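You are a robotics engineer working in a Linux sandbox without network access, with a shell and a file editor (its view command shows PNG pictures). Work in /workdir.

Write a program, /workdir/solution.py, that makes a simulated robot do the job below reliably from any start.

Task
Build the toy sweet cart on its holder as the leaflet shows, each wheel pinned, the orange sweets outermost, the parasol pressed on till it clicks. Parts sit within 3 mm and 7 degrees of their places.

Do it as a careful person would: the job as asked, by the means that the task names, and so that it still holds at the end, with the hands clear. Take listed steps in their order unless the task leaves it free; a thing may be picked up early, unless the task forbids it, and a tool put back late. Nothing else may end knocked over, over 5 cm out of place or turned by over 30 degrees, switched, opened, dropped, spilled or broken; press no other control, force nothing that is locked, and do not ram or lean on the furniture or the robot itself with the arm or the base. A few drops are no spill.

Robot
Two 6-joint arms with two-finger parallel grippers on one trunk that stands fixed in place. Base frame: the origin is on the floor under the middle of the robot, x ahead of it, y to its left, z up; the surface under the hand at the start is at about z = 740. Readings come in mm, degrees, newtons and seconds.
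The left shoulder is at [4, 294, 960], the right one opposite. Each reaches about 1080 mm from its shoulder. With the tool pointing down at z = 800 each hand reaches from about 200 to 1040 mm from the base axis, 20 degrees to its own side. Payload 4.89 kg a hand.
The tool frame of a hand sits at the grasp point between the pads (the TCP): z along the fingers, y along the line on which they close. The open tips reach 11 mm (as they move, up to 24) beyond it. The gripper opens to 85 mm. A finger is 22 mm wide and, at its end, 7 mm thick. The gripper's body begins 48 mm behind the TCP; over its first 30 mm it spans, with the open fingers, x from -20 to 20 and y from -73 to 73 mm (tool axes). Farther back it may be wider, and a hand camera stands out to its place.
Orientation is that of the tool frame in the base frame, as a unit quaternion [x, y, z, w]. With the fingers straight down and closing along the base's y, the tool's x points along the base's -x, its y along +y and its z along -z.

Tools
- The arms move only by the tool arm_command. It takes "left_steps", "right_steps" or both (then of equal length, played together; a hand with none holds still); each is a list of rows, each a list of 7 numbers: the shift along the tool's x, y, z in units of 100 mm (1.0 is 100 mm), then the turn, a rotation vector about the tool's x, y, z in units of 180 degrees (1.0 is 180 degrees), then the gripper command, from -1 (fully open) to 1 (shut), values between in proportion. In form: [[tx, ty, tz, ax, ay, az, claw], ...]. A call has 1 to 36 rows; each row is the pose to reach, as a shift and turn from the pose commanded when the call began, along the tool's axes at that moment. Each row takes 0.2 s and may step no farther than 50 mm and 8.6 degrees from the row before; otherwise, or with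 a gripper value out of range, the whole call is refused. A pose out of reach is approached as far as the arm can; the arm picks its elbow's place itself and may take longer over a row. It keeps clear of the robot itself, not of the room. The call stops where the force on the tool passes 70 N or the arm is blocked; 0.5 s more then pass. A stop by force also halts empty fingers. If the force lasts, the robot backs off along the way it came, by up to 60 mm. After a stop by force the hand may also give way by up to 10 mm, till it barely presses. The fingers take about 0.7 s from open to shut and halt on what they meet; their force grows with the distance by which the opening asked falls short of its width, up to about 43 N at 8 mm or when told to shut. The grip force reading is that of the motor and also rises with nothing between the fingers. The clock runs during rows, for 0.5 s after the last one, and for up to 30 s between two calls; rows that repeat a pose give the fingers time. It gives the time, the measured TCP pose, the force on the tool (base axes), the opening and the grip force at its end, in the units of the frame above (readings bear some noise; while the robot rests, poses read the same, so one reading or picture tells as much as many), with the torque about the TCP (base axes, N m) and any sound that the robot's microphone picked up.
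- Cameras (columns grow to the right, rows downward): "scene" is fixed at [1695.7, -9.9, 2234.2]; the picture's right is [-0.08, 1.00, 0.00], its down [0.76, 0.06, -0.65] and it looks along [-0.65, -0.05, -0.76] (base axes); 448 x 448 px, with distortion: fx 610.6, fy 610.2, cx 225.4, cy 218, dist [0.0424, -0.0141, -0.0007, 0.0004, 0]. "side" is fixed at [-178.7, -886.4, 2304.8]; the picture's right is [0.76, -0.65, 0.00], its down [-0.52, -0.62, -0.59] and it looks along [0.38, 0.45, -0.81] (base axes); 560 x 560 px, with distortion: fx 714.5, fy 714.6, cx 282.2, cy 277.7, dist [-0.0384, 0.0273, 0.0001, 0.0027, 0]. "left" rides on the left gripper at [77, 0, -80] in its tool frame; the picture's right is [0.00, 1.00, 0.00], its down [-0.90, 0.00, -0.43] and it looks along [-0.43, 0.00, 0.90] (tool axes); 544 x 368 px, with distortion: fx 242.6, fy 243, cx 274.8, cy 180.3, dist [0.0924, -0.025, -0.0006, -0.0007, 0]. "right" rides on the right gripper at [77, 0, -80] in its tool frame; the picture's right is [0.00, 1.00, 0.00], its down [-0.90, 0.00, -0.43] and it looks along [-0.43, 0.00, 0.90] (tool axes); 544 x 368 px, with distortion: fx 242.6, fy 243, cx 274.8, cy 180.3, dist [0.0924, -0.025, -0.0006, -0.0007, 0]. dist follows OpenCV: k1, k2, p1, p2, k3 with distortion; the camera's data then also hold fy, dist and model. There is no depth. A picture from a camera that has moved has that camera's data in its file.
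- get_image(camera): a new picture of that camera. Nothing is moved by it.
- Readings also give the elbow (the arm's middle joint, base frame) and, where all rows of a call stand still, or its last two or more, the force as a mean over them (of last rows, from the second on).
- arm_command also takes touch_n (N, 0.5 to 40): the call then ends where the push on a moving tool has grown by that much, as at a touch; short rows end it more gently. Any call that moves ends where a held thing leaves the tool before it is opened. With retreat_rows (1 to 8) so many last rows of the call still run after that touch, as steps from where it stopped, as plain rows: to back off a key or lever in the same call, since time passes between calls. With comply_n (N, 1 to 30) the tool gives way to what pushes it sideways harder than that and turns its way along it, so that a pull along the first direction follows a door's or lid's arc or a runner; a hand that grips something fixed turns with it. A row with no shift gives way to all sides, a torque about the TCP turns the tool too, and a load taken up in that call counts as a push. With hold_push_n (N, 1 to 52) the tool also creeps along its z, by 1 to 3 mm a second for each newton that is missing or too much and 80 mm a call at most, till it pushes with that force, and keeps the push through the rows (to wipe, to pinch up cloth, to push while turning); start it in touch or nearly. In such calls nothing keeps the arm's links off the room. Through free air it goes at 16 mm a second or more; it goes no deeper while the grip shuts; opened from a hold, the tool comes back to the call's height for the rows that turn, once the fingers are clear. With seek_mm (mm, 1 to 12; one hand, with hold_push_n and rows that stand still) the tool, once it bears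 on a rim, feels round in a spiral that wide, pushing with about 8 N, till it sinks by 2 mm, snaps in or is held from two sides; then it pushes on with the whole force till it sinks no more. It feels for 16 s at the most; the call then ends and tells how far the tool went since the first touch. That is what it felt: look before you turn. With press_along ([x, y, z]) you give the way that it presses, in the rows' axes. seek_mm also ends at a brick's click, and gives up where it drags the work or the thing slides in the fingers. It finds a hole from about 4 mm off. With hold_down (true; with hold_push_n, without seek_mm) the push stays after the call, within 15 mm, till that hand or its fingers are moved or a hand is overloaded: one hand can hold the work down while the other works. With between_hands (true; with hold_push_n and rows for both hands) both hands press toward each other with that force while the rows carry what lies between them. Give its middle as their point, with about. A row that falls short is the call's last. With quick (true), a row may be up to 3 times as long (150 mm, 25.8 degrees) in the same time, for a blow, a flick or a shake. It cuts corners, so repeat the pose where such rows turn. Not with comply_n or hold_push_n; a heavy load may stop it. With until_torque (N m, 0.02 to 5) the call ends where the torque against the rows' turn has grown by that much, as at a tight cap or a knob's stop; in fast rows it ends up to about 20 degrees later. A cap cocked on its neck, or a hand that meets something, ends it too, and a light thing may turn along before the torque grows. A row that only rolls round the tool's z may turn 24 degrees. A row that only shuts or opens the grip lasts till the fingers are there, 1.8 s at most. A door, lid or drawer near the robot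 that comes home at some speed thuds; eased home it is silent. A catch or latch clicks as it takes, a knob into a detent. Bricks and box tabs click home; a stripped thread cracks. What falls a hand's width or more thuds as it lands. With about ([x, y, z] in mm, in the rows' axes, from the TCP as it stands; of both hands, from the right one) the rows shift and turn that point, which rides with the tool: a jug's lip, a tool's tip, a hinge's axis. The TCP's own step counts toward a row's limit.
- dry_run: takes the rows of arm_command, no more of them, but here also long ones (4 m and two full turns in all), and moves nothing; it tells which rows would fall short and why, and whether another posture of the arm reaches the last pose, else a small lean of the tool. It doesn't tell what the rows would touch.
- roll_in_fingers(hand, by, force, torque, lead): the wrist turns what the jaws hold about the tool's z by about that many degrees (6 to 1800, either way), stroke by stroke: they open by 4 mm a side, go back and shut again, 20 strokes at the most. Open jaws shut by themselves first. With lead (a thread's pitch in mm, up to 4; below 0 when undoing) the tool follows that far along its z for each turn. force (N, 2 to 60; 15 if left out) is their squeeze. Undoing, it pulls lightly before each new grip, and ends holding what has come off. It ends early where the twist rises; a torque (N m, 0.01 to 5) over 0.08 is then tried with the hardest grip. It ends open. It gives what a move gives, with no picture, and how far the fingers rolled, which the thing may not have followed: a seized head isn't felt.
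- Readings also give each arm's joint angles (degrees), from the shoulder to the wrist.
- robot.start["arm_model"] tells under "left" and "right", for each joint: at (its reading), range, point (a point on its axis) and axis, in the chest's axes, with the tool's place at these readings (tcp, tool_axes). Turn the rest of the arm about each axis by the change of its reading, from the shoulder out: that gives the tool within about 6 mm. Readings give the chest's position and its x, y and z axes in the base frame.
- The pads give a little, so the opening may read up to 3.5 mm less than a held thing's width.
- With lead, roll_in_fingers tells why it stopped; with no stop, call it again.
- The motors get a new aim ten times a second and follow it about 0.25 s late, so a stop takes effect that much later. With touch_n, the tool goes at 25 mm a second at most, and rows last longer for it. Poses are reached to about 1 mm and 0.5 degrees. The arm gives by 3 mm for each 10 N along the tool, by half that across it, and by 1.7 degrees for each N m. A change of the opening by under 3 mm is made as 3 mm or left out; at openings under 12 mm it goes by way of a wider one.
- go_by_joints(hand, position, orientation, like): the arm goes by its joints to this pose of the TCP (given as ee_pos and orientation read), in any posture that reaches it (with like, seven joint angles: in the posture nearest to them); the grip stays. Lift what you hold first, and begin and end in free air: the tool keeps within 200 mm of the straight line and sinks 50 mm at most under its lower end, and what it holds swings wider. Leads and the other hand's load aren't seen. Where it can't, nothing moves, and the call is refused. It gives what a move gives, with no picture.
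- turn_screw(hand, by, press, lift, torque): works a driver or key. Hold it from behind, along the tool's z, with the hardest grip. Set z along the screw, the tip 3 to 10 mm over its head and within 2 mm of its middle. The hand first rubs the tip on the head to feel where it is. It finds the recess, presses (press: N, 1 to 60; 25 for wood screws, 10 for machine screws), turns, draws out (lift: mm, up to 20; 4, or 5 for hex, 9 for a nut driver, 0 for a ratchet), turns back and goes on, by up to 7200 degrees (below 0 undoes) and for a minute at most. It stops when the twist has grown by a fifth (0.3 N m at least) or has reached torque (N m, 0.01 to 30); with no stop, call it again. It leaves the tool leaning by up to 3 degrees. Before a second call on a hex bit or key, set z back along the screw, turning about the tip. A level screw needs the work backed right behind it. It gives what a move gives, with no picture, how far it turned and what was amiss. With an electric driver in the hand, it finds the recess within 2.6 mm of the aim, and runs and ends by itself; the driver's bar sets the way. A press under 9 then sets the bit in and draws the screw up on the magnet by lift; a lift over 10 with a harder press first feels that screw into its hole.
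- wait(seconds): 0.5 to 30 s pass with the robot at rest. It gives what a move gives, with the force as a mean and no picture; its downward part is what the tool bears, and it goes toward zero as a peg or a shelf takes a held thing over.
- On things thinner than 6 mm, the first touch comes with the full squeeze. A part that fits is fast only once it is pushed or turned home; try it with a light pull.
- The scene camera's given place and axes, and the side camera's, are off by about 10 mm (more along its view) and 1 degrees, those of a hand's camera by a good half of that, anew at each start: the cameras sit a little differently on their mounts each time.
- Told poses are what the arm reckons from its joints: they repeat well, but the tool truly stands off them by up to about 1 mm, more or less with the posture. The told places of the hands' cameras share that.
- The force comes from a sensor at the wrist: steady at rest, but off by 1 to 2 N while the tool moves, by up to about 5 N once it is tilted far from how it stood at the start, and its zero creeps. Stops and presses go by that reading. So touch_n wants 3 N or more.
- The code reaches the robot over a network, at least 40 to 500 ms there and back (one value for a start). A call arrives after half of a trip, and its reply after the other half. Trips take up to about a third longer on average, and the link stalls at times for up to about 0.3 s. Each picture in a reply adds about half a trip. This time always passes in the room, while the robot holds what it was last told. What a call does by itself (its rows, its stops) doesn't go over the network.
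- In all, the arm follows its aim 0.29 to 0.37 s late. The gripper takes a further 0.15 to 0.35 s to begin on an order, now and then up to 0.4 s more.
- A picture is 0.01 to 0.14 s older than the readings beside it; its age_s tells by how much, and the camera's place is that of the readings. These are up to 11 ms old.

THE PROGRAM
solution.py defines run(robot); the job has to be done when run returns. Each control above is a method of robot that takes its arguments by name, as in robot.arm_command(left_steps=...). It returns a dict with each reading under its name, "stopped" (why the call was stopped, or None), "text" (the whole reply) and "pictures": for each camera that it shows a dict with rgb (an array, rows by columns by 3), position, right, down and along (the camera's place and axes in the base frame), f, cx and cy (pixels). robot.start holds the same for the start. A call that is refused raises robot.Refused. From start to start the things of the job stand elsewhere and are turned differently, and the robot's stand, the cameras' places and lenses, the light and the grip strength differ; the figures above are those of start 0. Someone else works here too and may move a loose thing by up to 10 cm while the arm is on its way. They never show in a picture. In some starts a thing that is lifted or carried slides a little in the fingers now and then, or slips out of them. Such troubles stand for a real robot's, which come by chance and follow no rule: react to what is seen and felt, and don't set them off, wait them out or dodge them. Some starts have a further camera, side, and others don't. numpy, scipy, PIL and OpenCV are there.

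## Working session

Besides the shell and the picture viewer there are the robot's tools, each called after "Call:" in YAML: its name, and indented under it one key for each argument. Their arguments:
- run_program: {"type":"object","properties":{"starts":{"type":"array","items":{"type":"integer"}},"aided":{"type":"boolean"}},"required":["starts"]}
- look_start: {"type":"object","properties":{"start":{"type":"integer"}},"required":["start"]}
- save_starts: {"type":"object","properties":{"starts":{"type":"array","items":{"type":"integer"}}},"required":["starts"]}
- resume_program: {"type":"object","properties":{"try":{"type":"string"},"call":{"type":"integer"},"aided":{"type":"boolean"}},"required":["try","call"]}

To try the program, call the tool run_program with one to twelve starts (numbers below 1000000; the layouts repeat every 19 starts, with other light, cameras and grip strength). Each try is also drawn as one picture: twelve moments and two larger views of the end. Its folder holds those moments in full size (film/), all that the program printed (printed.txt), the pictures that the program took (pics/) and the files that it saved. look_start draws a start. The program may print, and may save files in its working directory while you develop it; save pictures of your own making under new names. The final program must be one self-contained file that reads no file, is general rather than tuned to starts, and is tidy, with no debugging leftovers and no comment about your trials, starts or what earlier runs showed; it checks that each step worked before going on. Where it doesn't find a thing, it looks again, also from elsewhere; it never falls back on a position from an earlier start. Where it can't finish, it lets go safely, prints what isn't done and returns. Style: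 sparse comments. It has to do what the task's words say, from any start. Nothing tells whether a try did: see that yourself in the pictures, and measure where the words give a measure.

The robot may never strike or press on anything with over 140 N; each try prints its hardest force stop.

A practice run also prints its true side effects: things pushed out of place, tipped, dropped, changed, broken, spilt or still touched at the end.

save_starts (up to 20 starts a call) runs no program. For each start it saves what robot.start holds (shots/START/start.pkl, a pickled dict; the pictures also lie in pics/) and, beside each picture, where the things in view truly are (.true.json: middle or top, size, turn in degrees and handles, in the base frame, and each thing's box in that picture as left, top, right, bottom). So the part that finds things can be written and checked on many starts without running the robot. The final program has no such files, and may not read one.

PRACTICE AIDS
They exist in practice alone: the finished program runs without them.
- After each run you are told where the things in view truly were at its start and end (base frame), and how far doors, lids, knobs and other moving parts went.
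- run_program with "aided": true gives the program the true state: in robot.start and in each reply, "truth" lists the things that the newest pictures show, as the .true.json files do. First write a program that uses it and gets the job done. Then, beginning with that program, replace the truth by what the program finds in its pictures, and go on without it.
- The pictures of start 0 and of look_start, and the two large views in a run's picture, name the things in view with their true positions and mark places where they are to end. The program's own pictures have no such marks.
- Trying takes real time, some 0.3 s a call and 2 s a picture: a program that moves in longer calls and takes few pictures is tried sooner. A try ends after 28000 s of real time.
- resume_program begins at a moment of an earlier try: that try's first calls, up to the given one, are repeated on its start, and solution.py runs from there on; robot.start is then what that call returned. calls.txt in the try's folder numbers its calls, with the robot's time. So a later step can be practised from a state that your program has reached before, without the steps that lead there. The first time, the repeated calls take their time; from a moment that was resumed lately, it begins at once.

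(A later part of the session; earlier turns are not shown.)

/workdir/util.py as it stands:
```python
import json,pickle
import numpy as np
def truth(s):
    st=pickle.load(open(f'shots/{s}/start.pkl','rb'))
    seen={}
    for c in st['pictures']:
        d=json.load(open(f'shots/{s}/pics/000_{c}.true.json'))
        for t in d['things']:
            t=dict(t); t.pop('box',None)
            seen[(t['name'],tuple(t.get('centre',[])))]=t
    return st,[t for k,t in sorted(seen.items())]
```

```bash
cd /workdir; cat src/a_geometry.py src/b_hand.py
```

```text
"""Builds the toy sweet cart: wheels, pins, short boards, sweets, long boards, pole, parasol.

Lengths are in mm. Poses are 4x4 matrices in the base frame unless a name says otherwise.
"""
import itertools
from functools import cache, partial

import cv2
import numpy as np
from scipy.optimize import least_squares
from scipy.spatial import ConvexHull, cKDTree
from scipy.spatial.transform import Rotation

X, Y, Z = np.eye(3)
inv = np.linalg.inv
norm = np.linalg.norm


# ---------------------------------------------------------------- geometry

def unit(v):
    v = np.asarray(v, float)
    return v / np.maximum(norm(v, axis=-1, keepdims=True), 1e-12)


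def pose(position=(0, 0, 0), rotation=None):
    m = np.eye(4)
    m[:3, 3] = position
    if rotation is not None:
        m[:3, :3] = rotation
    return m


def shift(x=0.0, y=0.0, z=0.0):
    return pose((x, y, z))


def twist(d):
    """Pose from a shift (mm) and a rotation vector (degrees)."""
    return pose(d[:3], cv2.Rodrigues(np.radians(np.asarray(d[3:6], float)))[0])


def untwist(m):
    return np.r_[m[:3, 3], Rotation.from_matrix(m[:3, :3]).as_rotvec(degrees=True)]


def turn(axis, degrees):
    return twist(np.r_[0, 0, 0, np.asarray(axis) * degrees])


def apply(m, points):
    return np.asarray(points, float) @ m[:3, :3].T + m[:3, 3]


def moved(m, offset):
    return pose(m[:3, 3] + offset, m[:3, :3])


def angle_between(a, b):
    return np.degrees(np.arccos(np.clip(unit(a) @ unit(b), -1, 1)))


def angle_of(m):
    return np.degrees(np.arccos(np.clip((np.trace(m[:3, :3]) - 1) / 2, -1, 1)))


def heading(v):
    return np.degrees(np.arctan2(v[1], v[0]))


def swing(a, b):
    """The least rotation that takes direction a to b."""
    axis = np.cross(a, b)
    if norm(axis) < 1e-9:
        axis = np.cross(a, X if abs(unit(a)[0]) < 0.9 else Y)
    return turn(unit(axis), angle_between(a, b))


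def box(x0, x1, y0, y1, z0, z1):
    return np.array(list(itertools.product((x0, x1), (y0, y1), (z0, z1))), float)


def ring(radius, z=0.0, n=32):
    a = np.arange(n) * 2 * np.pi / n
    radius = radius * (1 + (np.pi / n) ** 2 / 3)
    return np.c_[radius * np.cos(a), radius * np.sin(a), np.full(n, float(z))]


def lathe(*profile, n=24):
    return np.vstack([ring(r, z, n) for r, z in profile])


def rod(a, b, radius, n=10):
    a, b = np.asarray(a, float), np.asarray(b, float)
    return apply(moved(swing(Z, b - a), a), lathe((radius, 0), (radius, norm(b - a)), n=n))


def rectangle(x0, x1, y0, y1, z):
    return np.array([(x0, y0, z), (x1, y0, z), (x1, y1, z), (x0, y1, z)], float)


class Shape:
    """Convex painted solids, plus marks: closed outlines on them with a paint on their left."""

    def __init__(self, solids, marks=()):
        groups = [points for points, _ in list(solids) + list(marks)]
        ends = np.cumsum([len(g) for g in groups])
        spans = [np.arange(e - len(g), e) for g, e in zip(groups, ends)]
        self.points = np.vstack(groups)
        self.solids = spans[:len(solids)]
        self.paints = np.array([paint for _, paint in solids])
        self.marks = [(span, paint) for span, (_, paint) in zip(spans[len(solids):], marks)]
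        self.hulls = [ConvexHull(points) for points, _ in solids]
        planes = [np.unique(h.equations.round(5), axis=0) for h in self.hulls]
        self.planes = np.vstack(planes)
        self.first_plane = np.cumsum([0] + [len(p) for p in planes[:-1]])
        self.middle = (self.points.min(0) + self.points.max(0)) / 2
        self.radius = norm(self.points - self.middle, axis=1).max()
        cloud = np.random.default_rng(0).uniform(self.points.min(0), self.points.max(0), (1500, 3))
        self.core = cloud[self.distance(cloud) < -0.5][:300]
        self._skins = {}

    def entry(self, eye, targets):
        """For each ray and solid: where the ray enters (1 at its target), or inf."""
        slope = (targets - eye).astype(np.float32) @ self.planes[:, :3].T.astype(np.float32)
        height = (self.planes[:, :3] @ eye + self.planes[:, 3]).astype(np.float32)
        slope[np.abs(slope) < 1e-7] = 1e-7
        t = -height / slope
        enter = np.maximum.reduceat(np.where(slope < 0, t, 0), self.first_plane, axis=1)
        leave = np.minimum.reduceat(np.where(slope > 0, t, np.inf), self.first_plane, axis=1)
        return np.where(enter < leave, enter, np.inf)

    def distance(self, points):
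        heights = points @ self.planes[:, :3].T + self.planes[:, 3]
        return np.maximum.reduceat(heights, self.first_plane, axis=1).min(1)

    def skin(self, spacing):
        """Points that cover the surface."""
        if spacing not in self._skins:
            found = []
            for hull in self.hulls:
                for a, b, c in hull.points[hull.simplices]:
                    n = int(max(norm(b - a), norm(c - a), norm(c - b)) / spacing * 1.3) + 1
                    i, j = np.triu_indices(n + 1)
                    found.append(a + np.outer(i / n, b - a) + np.outer((n - j) / n, c - a))
            found = np.vstack(found)
            found = found[np.argsort(-norm(found - self.middle, axis=1))]
            self._skins[spacing] = found[np.unique(np.floor(found / spacing), axis=0, return_index=True)[1]]
        return self._skins[spacing]

    def outline(self, to_camera, view, spacing):
        """Samples along silhouettes and marks: end points, fractions, picture normals, paints."""
        q = apply(to_camera, self.points)
        uv = view.pixels(q)
        loops = [(span[cv2.convexHull(uv[span].astype(np.float32), returnPoints=False)[:, 0]], paint, k)
                 for k, (span, paint) in enumerate(zip(self.solids, self.paints)) if q[span, 2].min() > 15]
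        loops += [(span[::-1], paint, -1) for span, paint in self.marks if q[span, 2].min() > 15]
        if not loops:
            return None
        i = np.concatenate([loop for loop, _, _ in loops])
        j = np.concatenate([np.roll(loop, -1) for loop, _, _ in loops])
        paint, solid = (np.concatenate([np.full(len(loop[0]), loop[k]) for loop in loops]) for k in (1, 2))
        step = uv[j] - uv[i]
        length = np.minimum(norm(step, axis=1), 1500) + 1e-9
        total = np.cumsum(length)
        at = np.arange(spacing / 2, total[-1], spacing)
        k = np.searchsorted(total, at)
        t = 1 - (total[k] - at) / length[k]
        return i[k], j[k], t, unit(step[k] @ np.array([[0, -1], [1, 0]])), paint[k], solid[k]


# ---------------------------------------------------------------- the hands

TABLE = 740.0
WIDE = 85.0
SQUEEZE = 3.5
MOUNT = pose((76.8, 0, -79.95), np.c_[Y, unit((-0.9026, 0, -0.4305)), unit((-0.4305, 0, 0.9026))])
DOWNWARD = pose(rotation=np.diag([-1.0, 1, -1]))


class Trouble(Exception):
    """A step did not go as it should."""


def fingertip(opening):
    """How far the tips reach beyond the TCP."""
    return np.sqrt(57 ** 2 - (opening / 2 - 6) ** 2) - 33


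class Gripper:
    """The links at one opening, as rounded bars in the tool frame; y is mirrored."""

    def __init__(self, opening):
        h, tip = opening / 2, fingertip(opening)
        drive = 0.58 - np.arcsin((h - 5.7) / 57.5)
        knuckle = 30.6 + 31.7 * np.cos(drive), -83.5 + 31.7 * np.sin(drive)
        # x from and to, y and z of both ends, half width, rounding, margin
        links = np.array([
            (-11, 11, h + 3.5, tip, h + 3.5, tip - 37, 3.5, 0, 0),
            (-7.5, 7.5, h + 9, tip - 8, h + 9, tip - 38, 3.5, 0, 0),
            (-13.5, 13.5, h + 7.5, tip - 44.5, h + 25.5, tip - 51, 0, 6.5, 0),
            (-13.5, 13.5, h + 25.5, tip - 51, *knuckle, 0, 6.5, 1),
            (-19.5, 19.5, h + 7.5, tip - 44.5, 13.2, -77.5, 0, 6.5, 1),
            (-8, 8, *knuckle, 30.6, -83.5, 0, 8, 1),
            (-20, 20, 0, -57, 0, -100, 14, 8, 1),
            (-20, 20, 14, -57, 32, -83, 0, 9, 1),
            (-38, 38, 0, -96, 0, -150, 38, 0, 1),
            (-57, -20, 0, -81, 0, -124, 22, 0, 3),
            (20, 99, 0, -79, 0, -125, 17, 0, 4)], np.float32)
        self.x, self.half_x = links[:, :2].mean(1)[:, None], np.ptp(links[:, :2], axis=1)[:, None] / 2
        self.middle, span = (links[:, 2:4] + links[:, 4:6]) / 2, links[:, 4:6] - links[:, 2:4]
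        self.half_length = norm(span, axis=1)[:, None] / 2
        self.along = span / self.half_length / 2
        self.across = self.along[:, ::-1] * np.float32((1, -1))
        self.half_width, self.rounding, self.margin = links[:, 6:7], links[:, 7:8], links[:, 8]
        self.corners = np.stack([
            np.c_[self.x + a * self.half_x, self.middle + b * self.along * (self.half_length + self.rounding)
                  + c * self.across * (self.half_width + self.rounding)] for a, b, c in box(-1, 1, -1, 1, -1, 1)], 1)

    def distances(self, points):
        """From each link to the nearest of some points, given as three rows."""
        flat = np.stack([np.abs(points[1]), points[2]])
        along, across = (np.maximum(np.abs(axis @ flat - (axis * self.middle).sum(1)[:, None]) - half, 0)
                         for axis, half in ((self.along, self.half_length), (self.across, self.half_width)))
        beside = np.maximum(np.sqrt(along ** 2 + across ** 2) - self.rounding, 0)
        squares = beside ** 2 + np.maximum(np.abs(points[0] - self.x) - self.half_x, 0) ** 2
        return np.sqrt(squares.min(1, initial=1e4))


gripper = cache(Gripper)


class Hand:
    def __init__(self, robot, name):
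        self.robot, self.name = robot, name
        self.side = 1 if name == "left" else -1
        model = robot.start["arm_model"][name]
        points, axes = np.array(model["point"], float), np.array(model["axis"], float)
        self.base = np.array(robot.start["chest position"]) + points[0]
        self.upper = norm(np.cross(points[3] - points[1], axes[1]))
        self.fore = norm(np.cross(points[4] - points[3], axes[1]))
        self.offset = (points[5] - points[0]) @ axes[1]
        self.wrist = abs((points[6] - points[5]) @ axes[5])
        self.length = abs((model["tcp"] - points[5]) @ axes[6])
        self.limits = np.delete(np.array(model["range"], float), 2, axis=0)
        self.limits[2, 0] = 8
        self.limits[4] = (18, 158)
        self.last = None, None
        self.mount = MOUNT
        self.calibrated = False
        self.balance = None
        self.claw = -1.0
        self.clicked = False
        self.barred = []
        self.held, self.load, self.gripped, self.grasp = None, None, None, None
        self.read(robot.start)
        self.aim = self.tool

    def read(self, reply):
        self.tool = pose(reply[self.name + "_ee_pos"],
                         Rotation.from_quat(reply[self.name + "_orientation"]).as_matrix())
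        self.opening = float(np.clip(reply[self.name + "_opening"], 0, WIDE))
        self.force = np.array(reply[self.name + "_contact_force"], float)
        self.squeeze = reply[self.name + "_finger_force"]
        self.clicked |= any(sound in reply.get("text", "").partition("heard:")[2] for sound in ("snap", "click"))

    def posture(self, tool):
        """Joint angles and the chain of points from the wrist to the elbow, or None."""
        if tool.tobytes() != self.last[0]:
            self.last = tool.tobytes(), self.solve(tool)
        return self.last[1]

    def solve(self, tool):
        centre = tool[:3, 3] - self.length * tool[:3, 2] - self.base
        out = np.hypot(centre[0], centre[1])
        if out < abs(self.offset) + 90:
            return None
        yaw = np.arctan2(centre[1], centre[0]) - np.arcsin(self.offset / out)
        ahead, across = np.array([np.cos(yaw), np.sin(yaw), 0]), np.array([-np.sin(yaw), np.cos(yaw), 0])
        pitch = np.arctan2(-tool[:3, 2] @ ahead, -tool[2, 2])
        link = np.cos(pitch) * ahead - np.sin(pitch) * Z
        end = centre - self.wrist * link
        r, h = end @ ahead, end[2]
        bend = (r * r + h * h - self.upper ** 2 - self.fore ** 2) / (2 * self.upper * self.fore)
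        if abs(bend) > 1:
            return None
        bend = np.arccos(bend)
        lift = np.arctan2(r, h) - np.arctan2(self.fore * np.sin(bend), self.upper + self.fore * np.cos(bend))
        angles = np.degrees([-self.side * yaw, lift, bend, lift + bend - pitch,
                             np.arccos(np.clip(-self.side * tool[:3, 2] @ across, -1, 1)),
                             np.arctan2(-self.side * tool[:3, 1] @ link, -tool[:3, 0] @ link)])
        elbow = self.upper * (np.sin(lift) * ahead + np.cos(lift) * Z)
        chain = np.array([centre + 55 * tool[:3, 2], centre, end, end - self.offset * across, elbow])
        return angles, chain + self.base

    def spare(self, tool):
        """The degrees left to the nearest limit of a joint."""
        found = self.posture(tool)
        if found is None:
            return -90.0
        return (np.ptp(self.limits, axis=1) / 2 - np.abs(found[0] - self.limits.mean(1))).min()

    def reaches(self, tool, spare=4):
        if self.spare(tool) <= spare:
            return False
        wrist = self.posture(tool)[1][:4] * (1, self.side, 1)
        if wrist[:, 0].min() < 400:
            plate = norm(np.maximum(wrist[:, ::2] - (160, 800), 0), axis=1)
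            shoulders = norm(wrist[:, None] - [(60, 420, 900), (100, -400, 960), (200, -315, 960)], axis=2)
            if plate.min() < 70 or shoulders.min() < 165:
                return False
        return not any(norm(tool[:3, 3] - p[:3, 3]) < 30 and angle_of(inv(p) @ tool) < 12 for p in self.barred)

    def line(self, start, end, step=45.0, degrees=8.0):
        """Poses on a straight line, with the last joint turning evenly; None if out of reach."""
        first, last = self.posture(start), self.posture(end)
        if first is None or last is None:
            return None
        lean = untwist(swing(start[:3, 2], end[:3, 2]))
        count = int(max(norm(end[:3, 3] - start[:3, 3]) / step, angle_of(inv(start) @ end) / degrees)) + 1
        while count < 150:
            poses = []
            for t in np.arange(1, count + 1) / count:
                p = pose(start[:3, 3] * (1 - t) + end[:3, 3] * t, (twist(lean * t) @ start)[:3, :3])
                found = self.posture(p)
                if found is None:
                    return None
                poses.append(p @ turn(Z, self.side * (found[0][5] - first[0][5] * (1 - t) - last[0][5] * t)))
            most = max(angle_of(inv(a) @ b) for a, b in zip([start] + poses, poses))
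            if most <= degrees:
                return poses if all(self.reaches(p, spare=0) for p in poses) else None
            count = max(count + 1, int(count * most / degrees))
        return None

    def rows(self, poses):
        rows, last = [], np.zeros(3)
        for p in poses:
            step = untwist(inv(self.aim) @ p)
            last = min((step[3:] + k * unit(step[3:]) for k in (0, -360, 360)), key=lambda r: norm(r - last))
            rows.append([*map(float, step[:3] / 100), *map(float, last / 180), self.claw])
        return {self.name + "_steps": rows}

    def rehearse(self, poses):
        """Asks the robot whether its own body is in the way, and bars the last pose if so."""
        if "meet" in self.robot.dry_run(**self.rows(poses[::-(len(poses) // 30 + 1)][::-1]))["text"]:
            self.barred.append(poses[-1])
            raise Trouble("the robot is in its own way")

    def command(self, poses, **options):
        """Runs one row for each pose. True if the call was stopped."""
        reply = self.robot.arm_command(**self.rows(poses), **options)
        self.read(reply)
        stopped, short = bool(reply["stopped"]), "out of reach" in reply["text"]
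        # Rows count from the commanded pose, which the readings scatter about.
        self.aim = poses[-1] @ twist(untwist(inv(poses[-1]) @ self.tool) * 0.35)
        if stopped or norm(self.tool[:3, 3] - poses[-1][:3, 3]) > 6:
            self.aim = self.tool
        if short and norm(self.tool[:3, 3] - poses[-1][:3, 3]) > 2:
            self.barred.append(poses[-1])
            raise Trouble("the arm fell short")
        return stopped

    def follow(self, poses, **options):
        while poses:
            count = next((k for k, p in enumerate(poses) if k == 34 or angle_of(inv(self.aim) @ p) > 160), len(poses))
            if self.command(poses[:count] + poses[-1:] * (count == len(poses)), **options):
                return True
            poses = poses[count:]
        return False

    def move(self, *corners, pace=20.0, **options):
        """Goes straight from corner to corner. True if it was stopped."""
        poses = []
        for a, b in zip((self.aim,) + corners, corners):
            step = untwist(inv(a) @ b)
            count = int(max(norm(step[:3]) / pace, norm(step[3:]) / 6)) + 1
            poses += poses[-1:] + [a @ twist(step * k / count) for k in range(1, count + 1)]
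        return self.follow(poses, **options)

    def set_opening(self, opening):
        self.claw = float(np.clip(1 - 2 * opening / WIDE, -1, 1))

    def grip(self, opening):
        self.set_opening(opening)
        self.command([self.aim] * 2)

    def holds(self):
        return self.held is not None and self.squeeze > 6 and self.opening > self.grasp.width - SQUEEZE + 0.6

    def picture(self):
        view = View(self.robot.get_image(camera=self.name)["pictures"][self.name], self)
        self.tool = view.tool
        return view
```

```bash
cd /workdir; cat src/c_sight.py src/d_models.py
```

```text
# ---------------------------------------------------------------- pictures

# Hue band in degrees and saturation band.
BANDS = {
    "striped": (-62, 70, 0.3, 1.0), "red": (-10, 7, 0.45, 1.0), "orange": (9, 22, 0.68, 1.0),
    "brown": (12, 31, 0.28, 0.9), "wood": (27, 52, 0.2, 0.64), "brass": (34, 60, 0.56, 1.0),
    "green": (90, 155, 0.35, 1.0), "blue": (203, 235, 0.42, 1.0)}


def ramp(x, zero, one):
    return np.clip((x - zero) / (one - zero), 0, 1)


def likeness(hsv, paint):
    """How well colours fit a paint, 0 to 1. Brightness is in units of the table's."""
    hue, saturation, value = hsv[..., 0], hsv[..., 1], hsv[..., 2]
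    best = 0
    for name in paint.split("+"):
        if name == "white":
            like = ramp(saturation, 0.3, 0.2) * ramp(value, 1.15, 1.7)
        elif name == "plaster":
            like = ramp(saturation, 0.33, 0.23) * ramp(value, 0.5, 0.9)
        elif name == "table":
            like = ramp(saturation, 0.35, 0.25) * ramp(value, 2.0, 1.6)
        else:
            low, high, pale, full = BANDS[name]
            off = np.abs((hue - (low + high) / 2 + 180) % 360 - 180) - (high - low) / 2
            like = (ramp(off, 4, -1) * ramp(saturation, pale - 0.1, pale + 0.02)
                    * ramp(saturation, full + 0.08, full) * ramp(value, 0.15, 0.35))
        best = np.maximum(best, like)
    return best


def to_hsv(rgb):
    return cv2.cvtColor(np.ascontiguousarray(rgb, np.float32), cv2.COLOR_RGB2HSV)


class View:
    """An undistorted, colour-balanced picture of a hand's camera."""

    def __init__(self, picture, hand):
        self.hand, self.opening = hand, hand.opening
        self.f, self.centre = picture["f"], np.array([picture["cx"], picture["cy"]])
        self.size = picture["rgb"].shape[1::-1]
        self.lens = np.array([[self.f, 0, self.centre[0]], [0, self.f, self.centre[1]], [0, 0, 1]])
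        told = self.lens.copy()
        told[1, 1] = picture.get("fy", self.f)
        maps = cv2.initUndistortRectifyMap(told, np.array(picture.get("dist", [0.0] * 5)), None, self.lens,
                                           self.size, cv2.CV_32FC1)
        rgb = cv2.remap(picture["rgb"], *maps, cv2.INTER_CUBIC).astype(np.float32)
        self.frame = cv2.erode(cv2.remap(np.ones(rgb.shape[:2], np.uint8), *maps, cv2.INTER_NEAREST),
                               np.ones((7, 7)), borderValue=0)
        u, _, v = np.linalg.svd(np.c_[picture["right"], picture["down"], picture["along"]])
        self.tool = pose(picture["position"], u @ v) @ inv(MOUNT)
        self.mask_fingers()
        grey = rgb[::3, ::3][self.free[::3, ::3]]
        grey = grey[np.ptp(grey, axis=1) < 0.35 * grey.max(1)]
        grey = grey[grey[:, 1] <= 1.8 * np.percentile(grey[:, 1], 25)] if len(grey) > 100 else np.full((1, 3), 60.0)
        grey = np.maximum(np.median(grey, axis=0), 5)
        if hand.balance is None:
            hand.balance = np.array([0.97, 1, 1.03]) * grey[1] / grey
        top = rgb.max(2, keepdims=True)
        glare = 1 + 0.7 * ramp(top, 200, 255)
        rgb = (rgb * hand.balance / grey[1]).astype(np.float32)
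        top = rgb.max(2, keepdims=True)
        self.rgb = np.maximum(top - (top - rgb) * glare, 0)
        self.maps = {}

    @property
    def pose(self):
        return self.tool @ self.hand.mount

    def mask_fingers(self):
        fingers = np.zeros(self.frame.shape, np.uint8)
        for corners, mirror in itertools.product(Gripper(self.opening + 1).corners[:8], (1, -1)):
            self.paint_over(fingers, apply(inv(self.hand.mount), corners * (1, mirror, 1)))
        grown = 5 if self.hand.calibrated else 45
        self.free = self.frame > cv2.dilate(fingers, np.ones((grown, grown)))

    def paint_over(self, image, points):
        if points[:, 2].max() > 15:
            cv2.fillConvexPoly(image, cv2.convexHull(self.pixels(points).round().astype(np.int32)), 1)

    def pixels(self, points):
        return points[:, :2] / np.maximum(points[:, 2:], 5) * self.f + self.centre

    def shows(self, uv):
        ok = (uv > 0).all(1) & (uv < np.array(self.size) - 1).all(1)
        ok[ok] = self.free[uv[ok, 1].astype(int), uv[ok, 0].astype(int)]
        return ok

    def like(self, paint):
        if paint not in self.maps:
            hsv = to_hsv(cv2.GaussianBlur(self.rgb, (0, 0), 0.6))
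            like = likeness(hsv, paint)
            if paint == "plaster":
                ground = cv2.morphologyEx(cv2.blur(hsv[..., 2], (7, 7)), cv2.MORPH_OPEN, np.ones((61, 61)))
                like *= ramp(hsv[..., 2] / (ground + 0.05), 1.25, 1.7)
            self.maps[paint] = (like * 255).astype(np.uint8)
        return self.maps[paint] / np.float32(255)

    def sample(self, uv):
        uv = uv.astype(np.float32)
        return cv2.remap(self.rgb, uv[..., 0], uv[..., 1], cv2.INTER_LINEAR)

    def hiders(self, shape, place, others):
        """Those of the other things that may stand in front of this one."""
        eye = self.pose[:3, 3]
        to = apply(place, shape.middle) - eye
        found = []
        for other in others:
            past = other.centre - eye
            spread = np.arcsin(np.minimum([shape.radius / norm(to), other.shape.radius / norm(past)], 1)).sum()
            if norm(past) - other.shape.radius < norm(to) + shape.radius \
                    and angle_between(to, past) < np.degrees(spread):
                found.append(other)
        return found

    def share_seen(self, shape, place, others):
        points = apply(place, shape.core[:24])
        q = apply(inv(self.pose), points)
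        ok = (q[:, 2] > 30) & self.shows(self.pixels(q))
        for other in self.hiders(shape, place, others) if ok.any() else ():
            back = inv(other.place)
            ok &= ~(other.shape.entry(apply(back, self.pose[:3, 3]), apply(back, points)) < 1).any(1)
        return ok.mean()

    def edges(self, shape, place, reach, hiders=(), spacing=None):
        """Looks across the shape's outline for its edges.

        Returns points, their gradients (pixels per mm), the edges' offsets and their strengths.
        """
        camera = self.pose
        to_camera = inv(camera) @ place
        size = shape.radius / max(norm(apply(to_camera, shape.middle)), 30) * self.f
        outline = shape.outline(to_camera, self, spacing or float(np.clip(size / 14, 1.5, 4)))
        if outline is None:
            return None
        i, j, t, normal, paint, solid = outline
        points = shape.points[i] + (shape.points[j] - shape.points[i]) * t[:, None]
        q = apply(to_camera, points)
        uv = self.pixels(q)
        ok = self.shows(uv + 2 * normal) & self.shows(uv - 2 * normal)
        points, q, uv, normal, paint, solid = (a[ok] for a in (points, q, uv, normal, paint, solid))
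        if len(q) < 4:
            return None
        beside = q + np.c_[normal, np.zeros(len(q))] * q[:, 2:] / self.f * (solid >= 0)[:, None]
        before = 1 - 1.2 / norm(q, axis=1)[:, None]
        back = inv(to_camera)
        entry = shape.entry(back[:3, 3], apply(back, beside))
        hidden = (entry < before) | (np.isfinite(entry) & (shape.paints == paint[:, None]) & (solid >= 0)[:, None])
        ok = ~(hidden & (np.arange(entry.shape[1]) != solid[:, None])).any(1)
        for other in hiders:
            back = inv(other.place) @ camera
            if ok.any():
                ok[ok] = ~(other.shape.entry(back[:3, 3], apply(back, beside[ok])) < before[ok]).any(1)
        points, q, uv, normal, paint, solid = (a[ok] for a in (points, q, uv, normal, paint, solid))
        if len(q) < 4:
            return None
        steps = np.arange(-reach - 2, reach + 2.01, 0.5)
        line = uv[:, None] + steps[None, :, None] * normal[:, None]
        along = normal[:, None, ::-1] * (0.6, -0.6)
        colours = (self.sample(line + along) + self.sample(line - along)) / 2
        hsv, like = to_hsv(colours), np.zeros(colours.shape[:2])
        for name in set(paint):
            like[paint == name] = likeness(hsv[paint == name], name)
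        metal = paint == "brass"
        colours[metal] *= 3 / (norm(colours[metal], axis=2, keepdims=True) + 1)
        slope = norm(colours[:, 4:] - colours[:, :-4], axis=2)
        contrast = slope[:, 1:-1] / (norm(colours[:, 5:-1] + colours[:, 1:-5], axis=2) / 2 + 0.7)
        same = like[:, 6:] * (solid >= 0)[:, None] * np.where(
            (paint == "plaster")[:, None], 1.5 * ramp(hsv[:, 6:, 2] / (hsv[:, :-6, 2] + 0.01), 0.75, 1), 1)
        strength = (np.minimum(contrast / 0.22, 1) * np.maximum(like[:, :-6], like[:, 1:-5]) * (1 - 0.6 * same)
                    * (slope[:, 1:-1] >= slope[:, :-2]) * (slope[:, 1:-1] > slope[:, 2:]))
        steps = steps[3:-3]
        k = (strength * (1 + contrast) * np.exp(-0.7 * (steps / reach) ** 2)).argmax(1)
        n = np.arange(len(k))
        a, b, c = slope[n, k], slope[n, k + 1], slope[n, k + 2]
        offset = steps[k] + np.clip(0.25 * (a - c) / np.minimum(a - 2 * b + c, -1e-6), -0.25, 0.25)
        gradient = np.c_[normal, -(normal * q[:, :2]).sum(1) / q[:, 2]] * self.f / q[:, 2:]
        return apply(place, points), gradient @ camera[:3, :3].T, offset, strength[n, k]


class Fit:
    """The place of a shape that agrees best with some views.

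    The shape may shift and turn about the axes of the frame by about the given spreads (mm, degrees).
    """

    def __init__(self, shape, place, views, spreads, reaches=(5, 3, 2, 1.5), frame=None, others=()):
        self.shape, self.start, self.place = shape, place, place
        self.frame = pose(apply(place, shape.middle)) if frame is None else frame
        self.prior = np.diag(1 / np.square(np.array(spreads, float)))
        self.change = np.zeros(6)
        self.views = [(v, v.hiders(shape, place, others)) for v in views]
        self.refine(reaches)

    def refine(self, reaches):
        for reach in reaches:
            rows, offsets, weights, good, seen = [np.zeros((0, 6))], [[]], [[]], [], []
            for view, hiders in self.views:
                found = view.edges(self.shape, self.place, reach, hiders)
                if found is None:
                    continue
                points, gradient, offset, strength = found
                points, gradient = apply(inv(self.frame), points) - self.change[:3], gradient @ self.frame[:3, :3]
                rows.append(np.c_[gradient, np.radians(np.cross(points, gradient))])
                offsets.append(offset)
                weights.append(strength * min(1, 60 / len(offset)))
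                good.append((np.minimum(strength * 1.5, 1) * ramp(np.abs(offset), 1.8, 0.9)).sum())
                seen.append(len(offset))
            rows, offsets, weights = np.vstack(rows), np.concatenate(offsets), np.concatenate(weights)
            step, scale = np.zeros(6), max(reach / 3, 0.5)
            for widen in (3, 1.5, 1, 1):
                w = weights / (1 + ((offsets - rows @ step) / (scale * widen)) ** 2) / scale ** 2
                self.information = (rows.T * w) @ rows
                step = np.linalg.solve(self.information + self.prior, rows.T @ (w * offsets) - self.prior @ self.change)
            self.change += step
            self.place = self.frame @ twist(self.change) @ inv(self.frame) @ self.start
            self.seen = sum(seen)
            self.score = sum(good) / (self.seen + 5)
        return self


def view_pose(target, distance, azimuth, elevation):
    """A tool pose from which the camera sees the target ahead, clear of the fingers."""
    tool = turn(Z, azimuth) @ turn(Y, elevation - 76) @ DOWNWARD
    ray = turn(Z, azimuth)[:3, :3] @ (np.cos(np.radians(elevation)), 0, -np.sin(np.radians(elevation)))
    return moved(tool, target - distance * ray - (tool @ MOUNT)[:3, 3])


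# ---------------------------------------------------------------- the things

CELL = 2.0
DECK = 78.9
AXLE = (58.0, 55.0)
PIN_HOLE = 85.5


def hole(radius, x, y, z, n=24):
    return ring(radius, z, n)[::-1] + (x, y, 0)


def slot(x, y, half_x, half_y, z):
    return rectangle(x - half_x, x + half_x, y - half_y, y + half_y, z)[::-1]


def chassis_shape():
    solids = [(box(-102, 102, -46, 46, 66, DECK), "brown"), (lathe((11.5, DECK), (11.5, 93)), "brass"),
              (box(-48, 48, -36, 36, 0, 66), "wood"), (rod((131, -32, 85), (131, 32, 85), 3), "brass"),
              (box(-8, 8, -54, 54, 0, 5), "table+white")]
    marks = [(rectangle(-102, 102, -46, 46, DECK), "brown")]
    for s in (-1, 1):
        x = s * AXLE[0]
        solids += [(box(x - 8.7, x + 8.7, -55, 55, 46, 66), "brown"),
                   (rod((102, s * 32, 72), (131, s * 32, 85), 3), "brass")]
        marks += [(slot(0, s * 37, 74.75, 5.1, DECK), "brown"), (slot(s * 92, 0, 5.1, 28.7, DECK), "brown"),
                  (hole(12.6, s * 30, 0, DECK), "brown"), (hole(12.6, s * 64, 0, DECK), "brown")]
        for side in (-1, 1):
            axle = shift(x, 0, AXLE[1]) @ turn(X, -90 * side)
            solids.append((apply(axle, lathe((6, 55), (6, 93), (4, 96), n=16)), "wood"))
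            mouth = hole(2.5, 0, 0, 0, 12)
            mouth[:, 2] = np.sqrt(36 - mouth[:, 0] ** 2)
            marks.append((mouth + (x, side * PIN_HOLE, AXLE[1]), "wood"))
    return Shape(solids, marks)


def board_shape(scallops, length, paint):
    solids, marks = [], []
    u = np.linspace(-1, 1, 7)
    half = length / scallops / 2
    profile = np.r_[np.c_[u * half, 32.2 - 3 * u ** 2], [(-half, 0), (half, 0)]]
    for x in np.arange(1 - scallops, scallops, 2) * half:
        solids.append((np.vstack([np.insert(profile + (x, 0), 1, y, axis=1) for y in (-4.5, 4.5)]), paint))
        marks += [(apply(shift(x, s * 4.5, 22) @ turn(X, -90 * s), ring(3.55, 0, 10)), "brass") for s in (-1, 1)]
    return Shape(solids, marks)


def sweet_shape(paint):
    bulb = lathe((11.6, 7), (14.35, 11), (15.1, 16), (14.4, 21), (11.35, 28), (5, 35), n=20)
    return Shape([(lathe((11.55, 0), (11.55, 7), n=20), "plaster"), (bulb, paint),
                  (lathe((5, 35), (1, 42.5), n=10), paint)])


def rack_shape(half_x, half_y, top, cuts):
    return Shape([(box(-half_x, half_x, -half_y, half_y, 0, top), "wood")],
                 [(loop, "wood") for loop in [rectangle(-half_x, half_x, -half_y, half_y, top)] + cuts])


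class Rest:
    """A way to lie on the table, with a level section by which it is looked for."""

    def __init__(self, shape, place, height, paint, period):
        self.place, self.height, self.paint, self.period = place, height, paint, period
        self.yaws = np.arange(0, period, np.clip(300 / shape.radius, 3, 20)) if period else np.zeros(1)
        rim = min(8 + shape.radius / 12, 18)
        span = np.arange(-int(shape.radius), int(shape.radius) + 1) * CELL
        xy = np.stack(np.meshgrid(span, span), -1).reshape(-1, 2)
        inside = xy[shape.distance(apply(inv(place), np.c_[xy, np.full(len(xy), height)])) < 0]
        self.middle = inside[norm(inside - inside.mean(0), axis=1).argmin()]
        self.section = inside - self.middle
        half = int((norm(self.section, axis=1).max() + rim) / CELL)
        span = np.arange(-half, half + 1) * CELL
        gap = cKDTree(self.section).query(np.stack(np.meshgrid(span, span), -1), distance_upper_bound=rim)[0]
        inside, outside = gap < 0.1, (gap > 4) & (gap < rim)
        self.template = (inside / inside.sum() - 0.7 * outside / outside.sum()).astype(np.float32)


class Kind:
    def __init__(self, name, count, shape, rests, round_=False, spacing=4):
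        self.name, self.count, self.shape, self.round = name, count, shape, round_
        self.rests = [Rest(shape, *rest) for rest in rests]
        self.turns = [turn(Z, a) for a in range(0, 360, 15 if round_ else 180)]
        self.skin = shape.skin(spacing)


class Thing:
    def __init__(self, kind, place):
        self.kind, self.shape, self.place = kind, kind.shape, place
        self.seat = None
        self.failures, self.asides = [], 0

    @property
    def centre(self):
        return apply(self.place, self.shape.middle)


def lying(height, tilt=90):
    return shift(z=height) @ turn(Y, -tilt)


def board_kind(name, scallops, length, paint):
    return Kind(name, 2, board_shape(scallops, length, paint),
                [(pose(), 26, paint, 180), (shift(z=4.5) @ turn(X, 90), 7, paint + "+brass", 360)])


def sweet_kind(name, paint):
    return Kind(name, 2, sweet_shape(paint), [(pose(), 24, paint, 0), (lying(15.1), 20, paint, 360)], True)


CHASSIS = Kind("chassis", 1, chassis_shape(), [(pose(), DECK - 1, "brown+brass", 360)])
LEAFLET = Kind("leaflet", 1, Shape([(apply(turn(Y, 28.8), box(0, 2, -210, 210, 1, 305)), "white"),
                                    (box(0, 240, -210, 210, 0, 2), "white")]), [(pose(), 1, "white", 360)], spacing=12)
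BOTTLE = Kind("bottle", 1, Shape([(lathe((36, 0), (36, 190)), "blue"), (lathe((34, 190), (34, 265)), "table")]),
              [(pose(), 30, "blue", 0)], True, 14)
PAINT_BOX = Kind("paint box", 1, Shape([(box(-67, 67, -82, 82, 0, 14), "white")]),
                 [(pose(), 10, "white+red+orange+brass+green+blue", 180)], spacing=14)
SMALL_RACK = Kind("small rack", 2, rack_shape(34, 72, 23, [slot(0, y, 23.6, 6.4, 23) for y in (-5, 48)]
                                              + [hole(2.5, x, -52, 23, 8) for x in (-19, 19)]),
                  [(pose(), 22, "wood", 360)], spacing=6)
BIG_RACK = Kind("big rack", 1, rack_shape(60, 85, 16, [slot(x, 0, 5.1, 74.75, 16) for x in (0, 45)]
                                          + [slot(-45, y, 5.1, 28.7, 16) for y in (-44, 44)]),
                [(pose(), 15, "wood+green+blue", 360)], spacing=6)
BLOCK = Kind("block", 1, rack_shape(28.2, 28.2, 28.8, []), [(pose(), 25, "wood+brass", 90)], spacing=6)
WHEEL = Kind("wheel", 4, Shape([(lathe((28, -6), (28, 6), n=36), "red"), (lathe((11, -11), (11, 11), n=16), "brass")],
                               [(ring(23, 6)[::-1], "red"), (ring(23, -6), "red")]),
             [(lying(28), 50, "red", 180), (shift(z=11), 15, "red+brass+blue", 0)], True)
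PIN = Kind("pin", 4, Shape([(lathe((5.9, 0), (5.9, 15.2), (4, 17.2), n=16), "brass"),
                            (lathe((1, -13.5), (2.2, -10), (2.2, 0), n=8), "brass")]),
           [(lying(6), 6, "brass", 360), (shift(z=17.2) @ turn(X, 180), 12, "brass", 0)], True)
SHORT = board_kind("short board", 3, 56, "blue")
LONG = board_kind("long board", 8, 148, "green")
ORANGE, WHITE = sweet_kind("orange sweet", "orange"), sweet_kind("white sweet", "plaster")
POLE_LENGTH = 112.0
POLE = Kind("pole", 1, Shape([(lathe((6, 0), (6, POLE_LENGTH), n=16), "wood+brown"),
                              (lathe((3.6, POLE_LENGTH), (3.6, POLE_LENGTH + 8), n=12), "wood+brown")]),
            [(lying(6), 6, "wood", 360)], True)
PARASOL = Kind("parasol", 1, Shape([(lathe((50, 0), (50, 2), (9, 22), n=40), "striped"),
                                    (lathe((7.8, 22), (7.8, 36.4), (1.5, 42), n=16), "brass")]),
               [(pose(), 1, "striped", 0)], True)
WHEEL.turns += [turn(X, 180) @ t for t in WHEEL.turns]
FIXTURES = (LEAFLET, BOTTLE, PAINT_BOX, BIG_RACK, SMALL_RACK, BLOCK)
PARTS = (PARASOL, POLE, WHEEL, LONG, SHORT, ORANGE, WHITE, PIN)

# Where a part may stand in a rack.
NESTS = {
    (SMALL_RACK, WHEEL): [shift(0, y, 38) @ turn(Z, 90) @ lying(0) for y in (-5, 48)],
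    (SMALL_RACK, PIN): [shift(x, -52, 23) for x in (-19, 19)],
    (BIG_RACK, LONG): [shift(x, 0, 9) @ turn(Z, 90) for x in (-45, 0, 45)],
    (BIG_RACK, SHORT): [shift(x, y, 9) @ turn(Z, 90) for x in (-45, 45) for y in (-44, 44)],
    (BLOCK, POLE): [shift(z=8)]}
```

```bash
cd /workdir; cat src/e_world.py; cat dev/rec.py dev/env.py dev/record.py dev/short.sh
```

```text
# ---------------------------------------------------------------- finding things

CORNER = np.array([260.0, -860.0])
GRID = (500, 860)
ON_TABLE = (30, 30, 0.3, 0.2, 0.2, 30)


def plan_view(view, image, height):
    """The picture as it falls on a level plane; rows run along y."""
    cells = np.array([[CELL, 0, CORNER[0]], [0, CELL, CORNER[1]], [0, 0, TABLE + height], [0, 0, 1]])
    to_picture = view.lens @ (inv(view.pose) @ cells)[:3]
    plan = cv2.warpPerspective(image, to_picture, GRID, flags=cv2.INTER_LINEAR | cv2.WARP_INVERSE_MAP)
    depth = to_picture[2, 2] + to_picture[2, 0] * np.arange(GRID[0]) + to_picture[2, 1] * np.arange(GRID[1])[:, None]
    return plan * ((depth > 30) & (depth < 700))


def fused_plan(views, paint, height, known):
    """How much each cell of a level plane looks like the paint, and whether it was seen."""
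    total, weights = np.zeros((2, *GRID[::-1]), np.float32)
    for view in views:
        cover, to_camera = np.zeros(view.free.shape, np.uint8), inv(view.pose)
        for thing in known:
            points = apply(thing.place, thing.shape.points)
            above = points[:, 2] > TABLE + height - 3
            points[:, 2] = np.maximum(points[:, 2], TABLE + height - 3)
            points = apply(to_camera, points)
            for span in thing.shape.solids:
                if above[span].any():
                    view.paint_over(cover, points[span])
        open_ = (view.free & (cover == 0)).astype(np.float32)
        total += plan_view(view, view.like(paint) * open_, height)
        weights += plan_view(view, open_, height)
    return total / np.maximum(weights, 0.05), weights > 0.05


def on_table(chassis, xy, margin=8):
    xy = xy - chassis.place[:2, 3]
    return (np.abs(xy[..., 0] - 125) < 350 - margin) & (np.abs(xy[..., 1]) < 700 - margin)


def guesses(rest, views, known):
    """How well and where the rest's section covers its paint, the best first; either way round."""
    plan, seen = fused_plan(views, rest.paint, rest.height, known)
    for chassis in (t for t in known if t.kind is CHASSIS):
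        seen &= on_table(chassis, CORNER + np.stack(np.meshgrid(*map(np.arange, GRID)), -1) * CELL)
    x, y, width, height = cv2.boundingRect((seen & (cv2.blur(plan, (3, 3)) > 0.3)).astype(np.uint8))
    if width == 0:
        return
    half = len(rest.template) // 2
    plan = np.pad(np.where(seen, plan ** 2, np.float32(0.3)), half, constant_values=0.3)
    plan = plan[y:y + height + 2 * half, x:x + width + 2 * half]
    scores, yaws = np.zeros((height, width), np.float32), np.zeros((height, width))
    for yaw in rest.yaws:
        template = cv2.warpAffine(rest.template, cv2.getRotationMatrix2D((half, half), -yaw, 1), rest.template.shape)
        score = cv2.matchTemplate(plan, template, cv2.TM_CCORR)
        yaws[score > scores] = yaw
        scores = np.maximum(score, scores)
    while scores.max() > 0.1:
        _, cover, _, cell = cv2.minMaxLoc(scores)
        spot = turn(Z, yaws[cell[::-1]])
        cv2.fillConvexPoly(scores, cv2.convexHull(np.int32(rest.section @ spot[:2, :2].T / CELL + cell)), 0)
        cv2.circle(scores, cell, 5, 0, -1)
        spot = moved(spot, (*(CORNER + np.add(cell, (x, y)) * CELL), TABLE))
        yield [(cover, spot @ turn(Z, flip) @ shift(*-rest.middle) @ rest.place)
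               for flip in (0, 180)[:1 + (rest.period == 360)]]


def best_views(shape, place, views, others, most=6):
    middle = apply(place, shape.middle)
    worth = [v.share_seen(shape, place, others) / max(norm(v.pose[:3, 3] - middle), 150) for v in views]
    return [views[k] for k in np.argsort(worth)[::-1][:most] if worth[k] > 0.2 / 600]


def overlap(a, b):
    """The share of the smaller thing that lies within the other."""
    if norm(a.centre - b.centre) > a.shape.radius + b.shape.radius:
        return 0
    a, b = sorted((a, b), key=lambda t: t.shape.radius)
    return (b.shape.distance(apply(inv(b.place) @ a.place, a.shape.core)) < 0).mean()


def nested(holder, part):
    return (holder.kind, part.kind) in NESTS or (part.kind, holder.kind) in NESTS


def has_room(thing, others, most):
    return all(overlap(thing, other) < most for other in others if not nested(other, thing))


def search(kind, views, known, wanted, least=0.6):
    """Up to so many things of a kind that are not among the known ones."""
    places = [(0.6, t.place @ nest) for t in known for nest in NESTS.get((t.kind, kind), ())]
    for rest in kind.rests:
        free = (pair for pair in itertools.islice(guesses(rest, views, known), 25)
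                if has_room(Thing(kind, pair[0][1]), known, 0.4))
        places += sum(itertools.islice(free, 2 * wanted + 2), [])
    fits = []
    for cover, place in places:
        fit = Fit(kind.shape, place, best_views(kind.shape, place, views, known), ON_TABLE,
                  (8, 5, 3) if kind.shape.radius > 45 else (4, 3), others=known)
        if fit.score > 0.2 and fit.refine((2, 1.5)).score > 0.35 and norm(fit.change[:2]) < 25:
            fits.append((fit.score + cover / 2 - 2 / np.sqrt(fit.seen), fit))
    found = []
    for worth, fit in sorted(fits, key=lambda pair: -pair[0]):
        thing = Thing(kind, fit.place)
        thing.score = worth  #dbg
        if len(found) < wanted and worth > least and has_room(thing, known + found, 0.05):
            found.append(thing)
    return found


def find_chassis(views):
    fits = [Fit(CHASSIS.shape, place, [view], (30, 30, 8, 1, 1, 20), (9, 7, 5, 3, 2, 1.5, 1.5))
            for view in views for pair in itertools.islice(guesses(CHASSIS.rests[0], [view], []), 3) for _, place in pair]
    best = max(fits, key=lambda fit: fit.score * min(fit.seen, 200), default=None)
    return Thing(CHASSIS, best.place) if best and best.score > 0.55 and best.seen > 100 else None


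def calibrate(hand, views, chassis):
    """Finds how the camera sits on the hand from views of the chassis. True if they agree."""
    sights, x, rough = [], np.zeros(12), chassis.place
    spreads = np.array([6, 6, 10, 0.8, 0.8, 0.8, 30, 30, 0.6, 0.08, 0.08, 10])
    frame = pose(chassis.centre)
    level = shift(*rough[:2, 3], TABLE) @ turn(Z, heading(rough[:3, 0]))

    def misfit(x):
        mount, place = MOUNT @ twist(x[:6]), level @ twist(x[6:])
        return np.concatenate([x / spreads] + [weight @ untwist(inv(frame) @ view.tool @ mount @ seen @ inv(place) @ frame)
                                               for view, seen, weight in sights])

    for view in views:
        best = None
        for dx, dy in itertools.product((0, -9, 9), repeat=2):
            fit = Fit(chassis.shape, moved(chassis.place, (dx, dy, 0)), [view], (20, 20, 20, 2, 2, 3), (7, 5, 3, 2, 1.5, 1.5))
            best = fit if best is None or fit.score > best.score else best
            if best.score > 0.8:
                break
        if best.score > 0.6 and best.seen > 150:
            doubt = inv(best.information + best.prior) + np.diag(np.square([0.25] * 3 + [0.08] * 3))
            sights.append((view, inv(view.pose) @ best.place, np.linalg.cholesky(inv(doubt)).T))
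            x = least_squares(misfit, x, loss="soft_l1", f_scale=2).x
            hand.mount, chassis.place = MOUNT @ twist(x[:6]), level @ twist(x[6:])
    hand.calibrated = len(sights) >= 5 and np.abs(misfit(x)[12:]).mean() < 2
    hand.dbg = x, np.abs(misfit(x)[12:]).mean(), np.abs(misfit(x)[12:]).max(), len(sights)  #dbg
    return hand.calibrated
exec(open('/workdir/dev/env.py').read())
def rec_of(run):
    d=pickle.load(open(f'runs/{run}/rec.pkl','rb')); return d
def raw(r,cam=None):
    p=r['pictures'][cam or next(iter(r['pictures']))]; return dict(p,rgb=cv2.imdecode(p['rgb'],1))
def calls(run,a,b):
    R=rec_of(run)[1]
    for i in range(a-1,min(b,len(R))):
        n,k,r=R[i]
        if n=='get_image': print(i+1,'image',k['camera']); continue
        h='left' if 'left_steps' in k else 'right'; rows=k.get(h+'_steps',[[0]*7])
        print(i+1,h,len(rows),np.array(rows[-1])*(100,100,100,180,180,180,1),{x:y for x,y in k.items() if 'steps' not in x},'t',r['clock'],r[h+'_ee_pos'],'F',r[h+'_contact_force'],'o',r[h+'_opening'],r[h+'_finger_force'],(r['stopped'] or '')[:60],[l for l in r['text'].split('\n') if l.startswith('heard')])
class Run:
    def __init__(s,run):
        s.S,s.R=rec_of(run); s.snap=pickle.load(open(f'runs/{run}/snap.pkl','rb')); s.H={k:Hand(Fake(s.S),k) for k in('left','right')}
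    def state(s,i):
        st=s.snap[i]; things=[Thing(KINDS[k],p) for k,p,_ in st['things']]
        for t,(_,_,seat) in zip(things,st['things']): t.seat=seat
        for n,d in st['hands'].items():
            h=s.H[n]; h.mount,h.balance,h.opening,h.calibrated,h.gripped=d['mount'],d['balance'],d['opening'],d['calibrated'],d['gripped']
            h.held=None if d['held'] is None else things[d['held']]; h.load=None if h.held is None else Thing(h.held.kind,d['load'])
        return things
    def view(s,i):
        things=s.state(i); n,k,r=s.R[i-1]; return View(raw(r),s.H[k['camera']]),things
    def images(s,a=0,b=99999): return [i+1 for i,(n,k,r) in enumerate(s.R) if n=='get_image' and a<=i+1<=b]
def held_errors(run,thr=2.5):
    r=Run(run)
    for i in r.images():
        n,k,rep=r.R[i-1]; th=r.state(i); h=r.H[k['camera']]
        if h.held is None or 'truth' not in rep: continue
        v,th=r.view(i); P=v.tool@h.gripped; c=apply(P,h.held.shape.middle)
        c_=[(norm(np.array(t['centre'])-c),np.array(t['centre']),t) for t in rep['truth'] if TN.get(t['name']) is h.held.kind and 'centre' in t]
        if not c_: continue
        d,tc,t=min(c_,key=lambda x:x[0])
        if d>thr: print(run,i,h.held.kind.name,'true-belief base',tc-c,'tool',v.tool[:3,:3].T@(tc-c),'yaw',t.get('yaw'))
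import glob,pickle,json,time,os,sys
os.chdir('/workdir'); sys.path.insert(0,'/workdir')
for _f in sorted(glob.glob('/workdir/src/*.py')): exec(compile(open(_f).read(),_f,'exec'),globals())
np.set_printoptions(suppress=True,precision=2,linewidth=200)
class Fake:
    def __init__(s,start): s.start=start
def start_of(n): return pickle.load(open(f'shots/{n%19}/start.pkl','rb'))
exec(open('/workdir/dev/draw.py').read())
def survey_of(n):
    d=pickle.load(open(f'data/survey{n}.pkl','rb')); r=Fake(d['start']); H={k:Hand(r,k) for k in('left','right')}
    V=[]
    for e in d['log']:
        h=H[e['hand']]; h.opening=e['opening']; v=View(e['pic'],h); v.tag=e['tag']; V.append(v)
    return H,V
def loaded(n):
    H,V=survey_of(n); c=pickle.load(open('data/cal.pkl','rb'))[n]
    for h,m in zip(H.values(),c): h.mount=m; h.calibrated=True
    for v in V: v.mask_fingers()
    C=c[2] if c[2][0,0]>0 else c[2]@turn(Z,180)
    return H,V,Thing(CHASSIS,C)
from util import truth as _truth
TN={'cart wheel':WHEEL,'brass linchpin':PIN,'long cart board':LONG,'short cart board':SHORT,'orange plaster sweet':ORANGE,'white plaster sweet':WHITE}
def true_parts(n):
    import re
    return [(TN[t['name']],np.array(t['centre']),t['yaw']) for t in _truth(n%19)[1] if t['name'] in TN and 'centre' in t]
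KINDS={k.name:k for k in (CHASSIS,)+FIXTURES+PARTS}
def world_of(s): return [Thing(KINDS[k],p) for k,p in pickle.load(open(f'data/world{s}.pkl','rb'))]
def true_place(k,cen,yaw):
    if k is PIN: return pose(cen)@turn(Z,yaw)@turn(X,90)@shift(z=-2)
    if k is WHEEL: return pose(cen)@turn(Z,yaw)@(turn(Y,-90) if cen[2]>760 else pose())
    if k in(ORANGE,WHITE): return shift(cen[0],cen[1],TABLE)
    return shift(cen[0],cen[1],cen[2]-16)@turn(Z,yaw)
exec(open('/workdir/dev/dims.py').read())
def log(*a): pass
import pickle as _pk, traceback as _tb, time as _time
np.set_printoptions(suppress=True, precision=2, linewidth=200)
_LOG=[]; _REC=[]; _SNAP={}; _JOB=[]
def log(*a):
    _LOG.append('%d '%len(_REC)+' '.join(str(x) for x in a).replace('np.float64','').replace('array',''))
def _pack(r):
    r=dict(r)
    r['pictures']={k:dict(p,rgb=cv2.imencode('.png',p['rgb'])[1]) for k,p in r.get('pictures',{}).items()}
    return r
def _state():
    j=_JOB[0]; seats=sum(j.steps,[])
    return dict(things=[(t.kind.name,t.place.copy(),None if t.seat is None else seats.index(t.seat)) for t in j.things],
      hands={h.name:dict(mount=h.mount,balance=h.balance,opening=h.opening,calibrated=h.calibrated,claw=h.claw,
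        held=j.things.index(h.held) if h.held in j.things else None,gripped=h.gripped,load=None if h.load is None else h.load.place) for h in j.hands})
class _Proxy:
    def __init__(s,r): s._r=r; s.start=r.start; s.Refused=r.Refused
    def __getattr__(s,name):
        def call(**k):
            r=getattr(s._r,name)(**k); _REC.append((name,k,_pack(r)))
            if _JOB: _SNAP[len(_REC)]=_state()
            return r
        return call
_init=Job.__init__
def _new(s,*a): _init(s,*a); _JOB.append(s)
Job.__init__=_new
_run=run
_print=print
def print(*a):
    log('PRINT',*a); _print(len(_REC),*a)
def run(robot):
    t=_time.time()
    try: _run(_Proxy(robot))
    except Exception: print(_tb.format_exc()[-700:])
    finally:
        _pk.dump((_pack(robot.start),_REC),open('rec.pkl','wb')); _pk.dump(_SNAP,open('snap.pkl','wb')); open('log.txt','w').write('\n'.join(_LOG)+'\n')
        _print('real',round(_time.time()-t),'cpu',round(_time.process_time()))
#!/bin/bash
# usage: short.sh run from to [grep -v pattern]
sed -e 's/stopped in row \([0-9]*\) ([a-z]* hand): the force on the tool changed by as much as was asked; the commanded pose now lies on the row.s line, as far along as the tool got/T\1/' -e 's/  */ /g' -e 's/\[ /[/g' runs/$1/log.txt | awk -v a=${2:-0} -v b=${3:-99999} '$1+0>=a && $1+0<=b' | grep -vE "${4:-^$}" | cut -c1-200
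```

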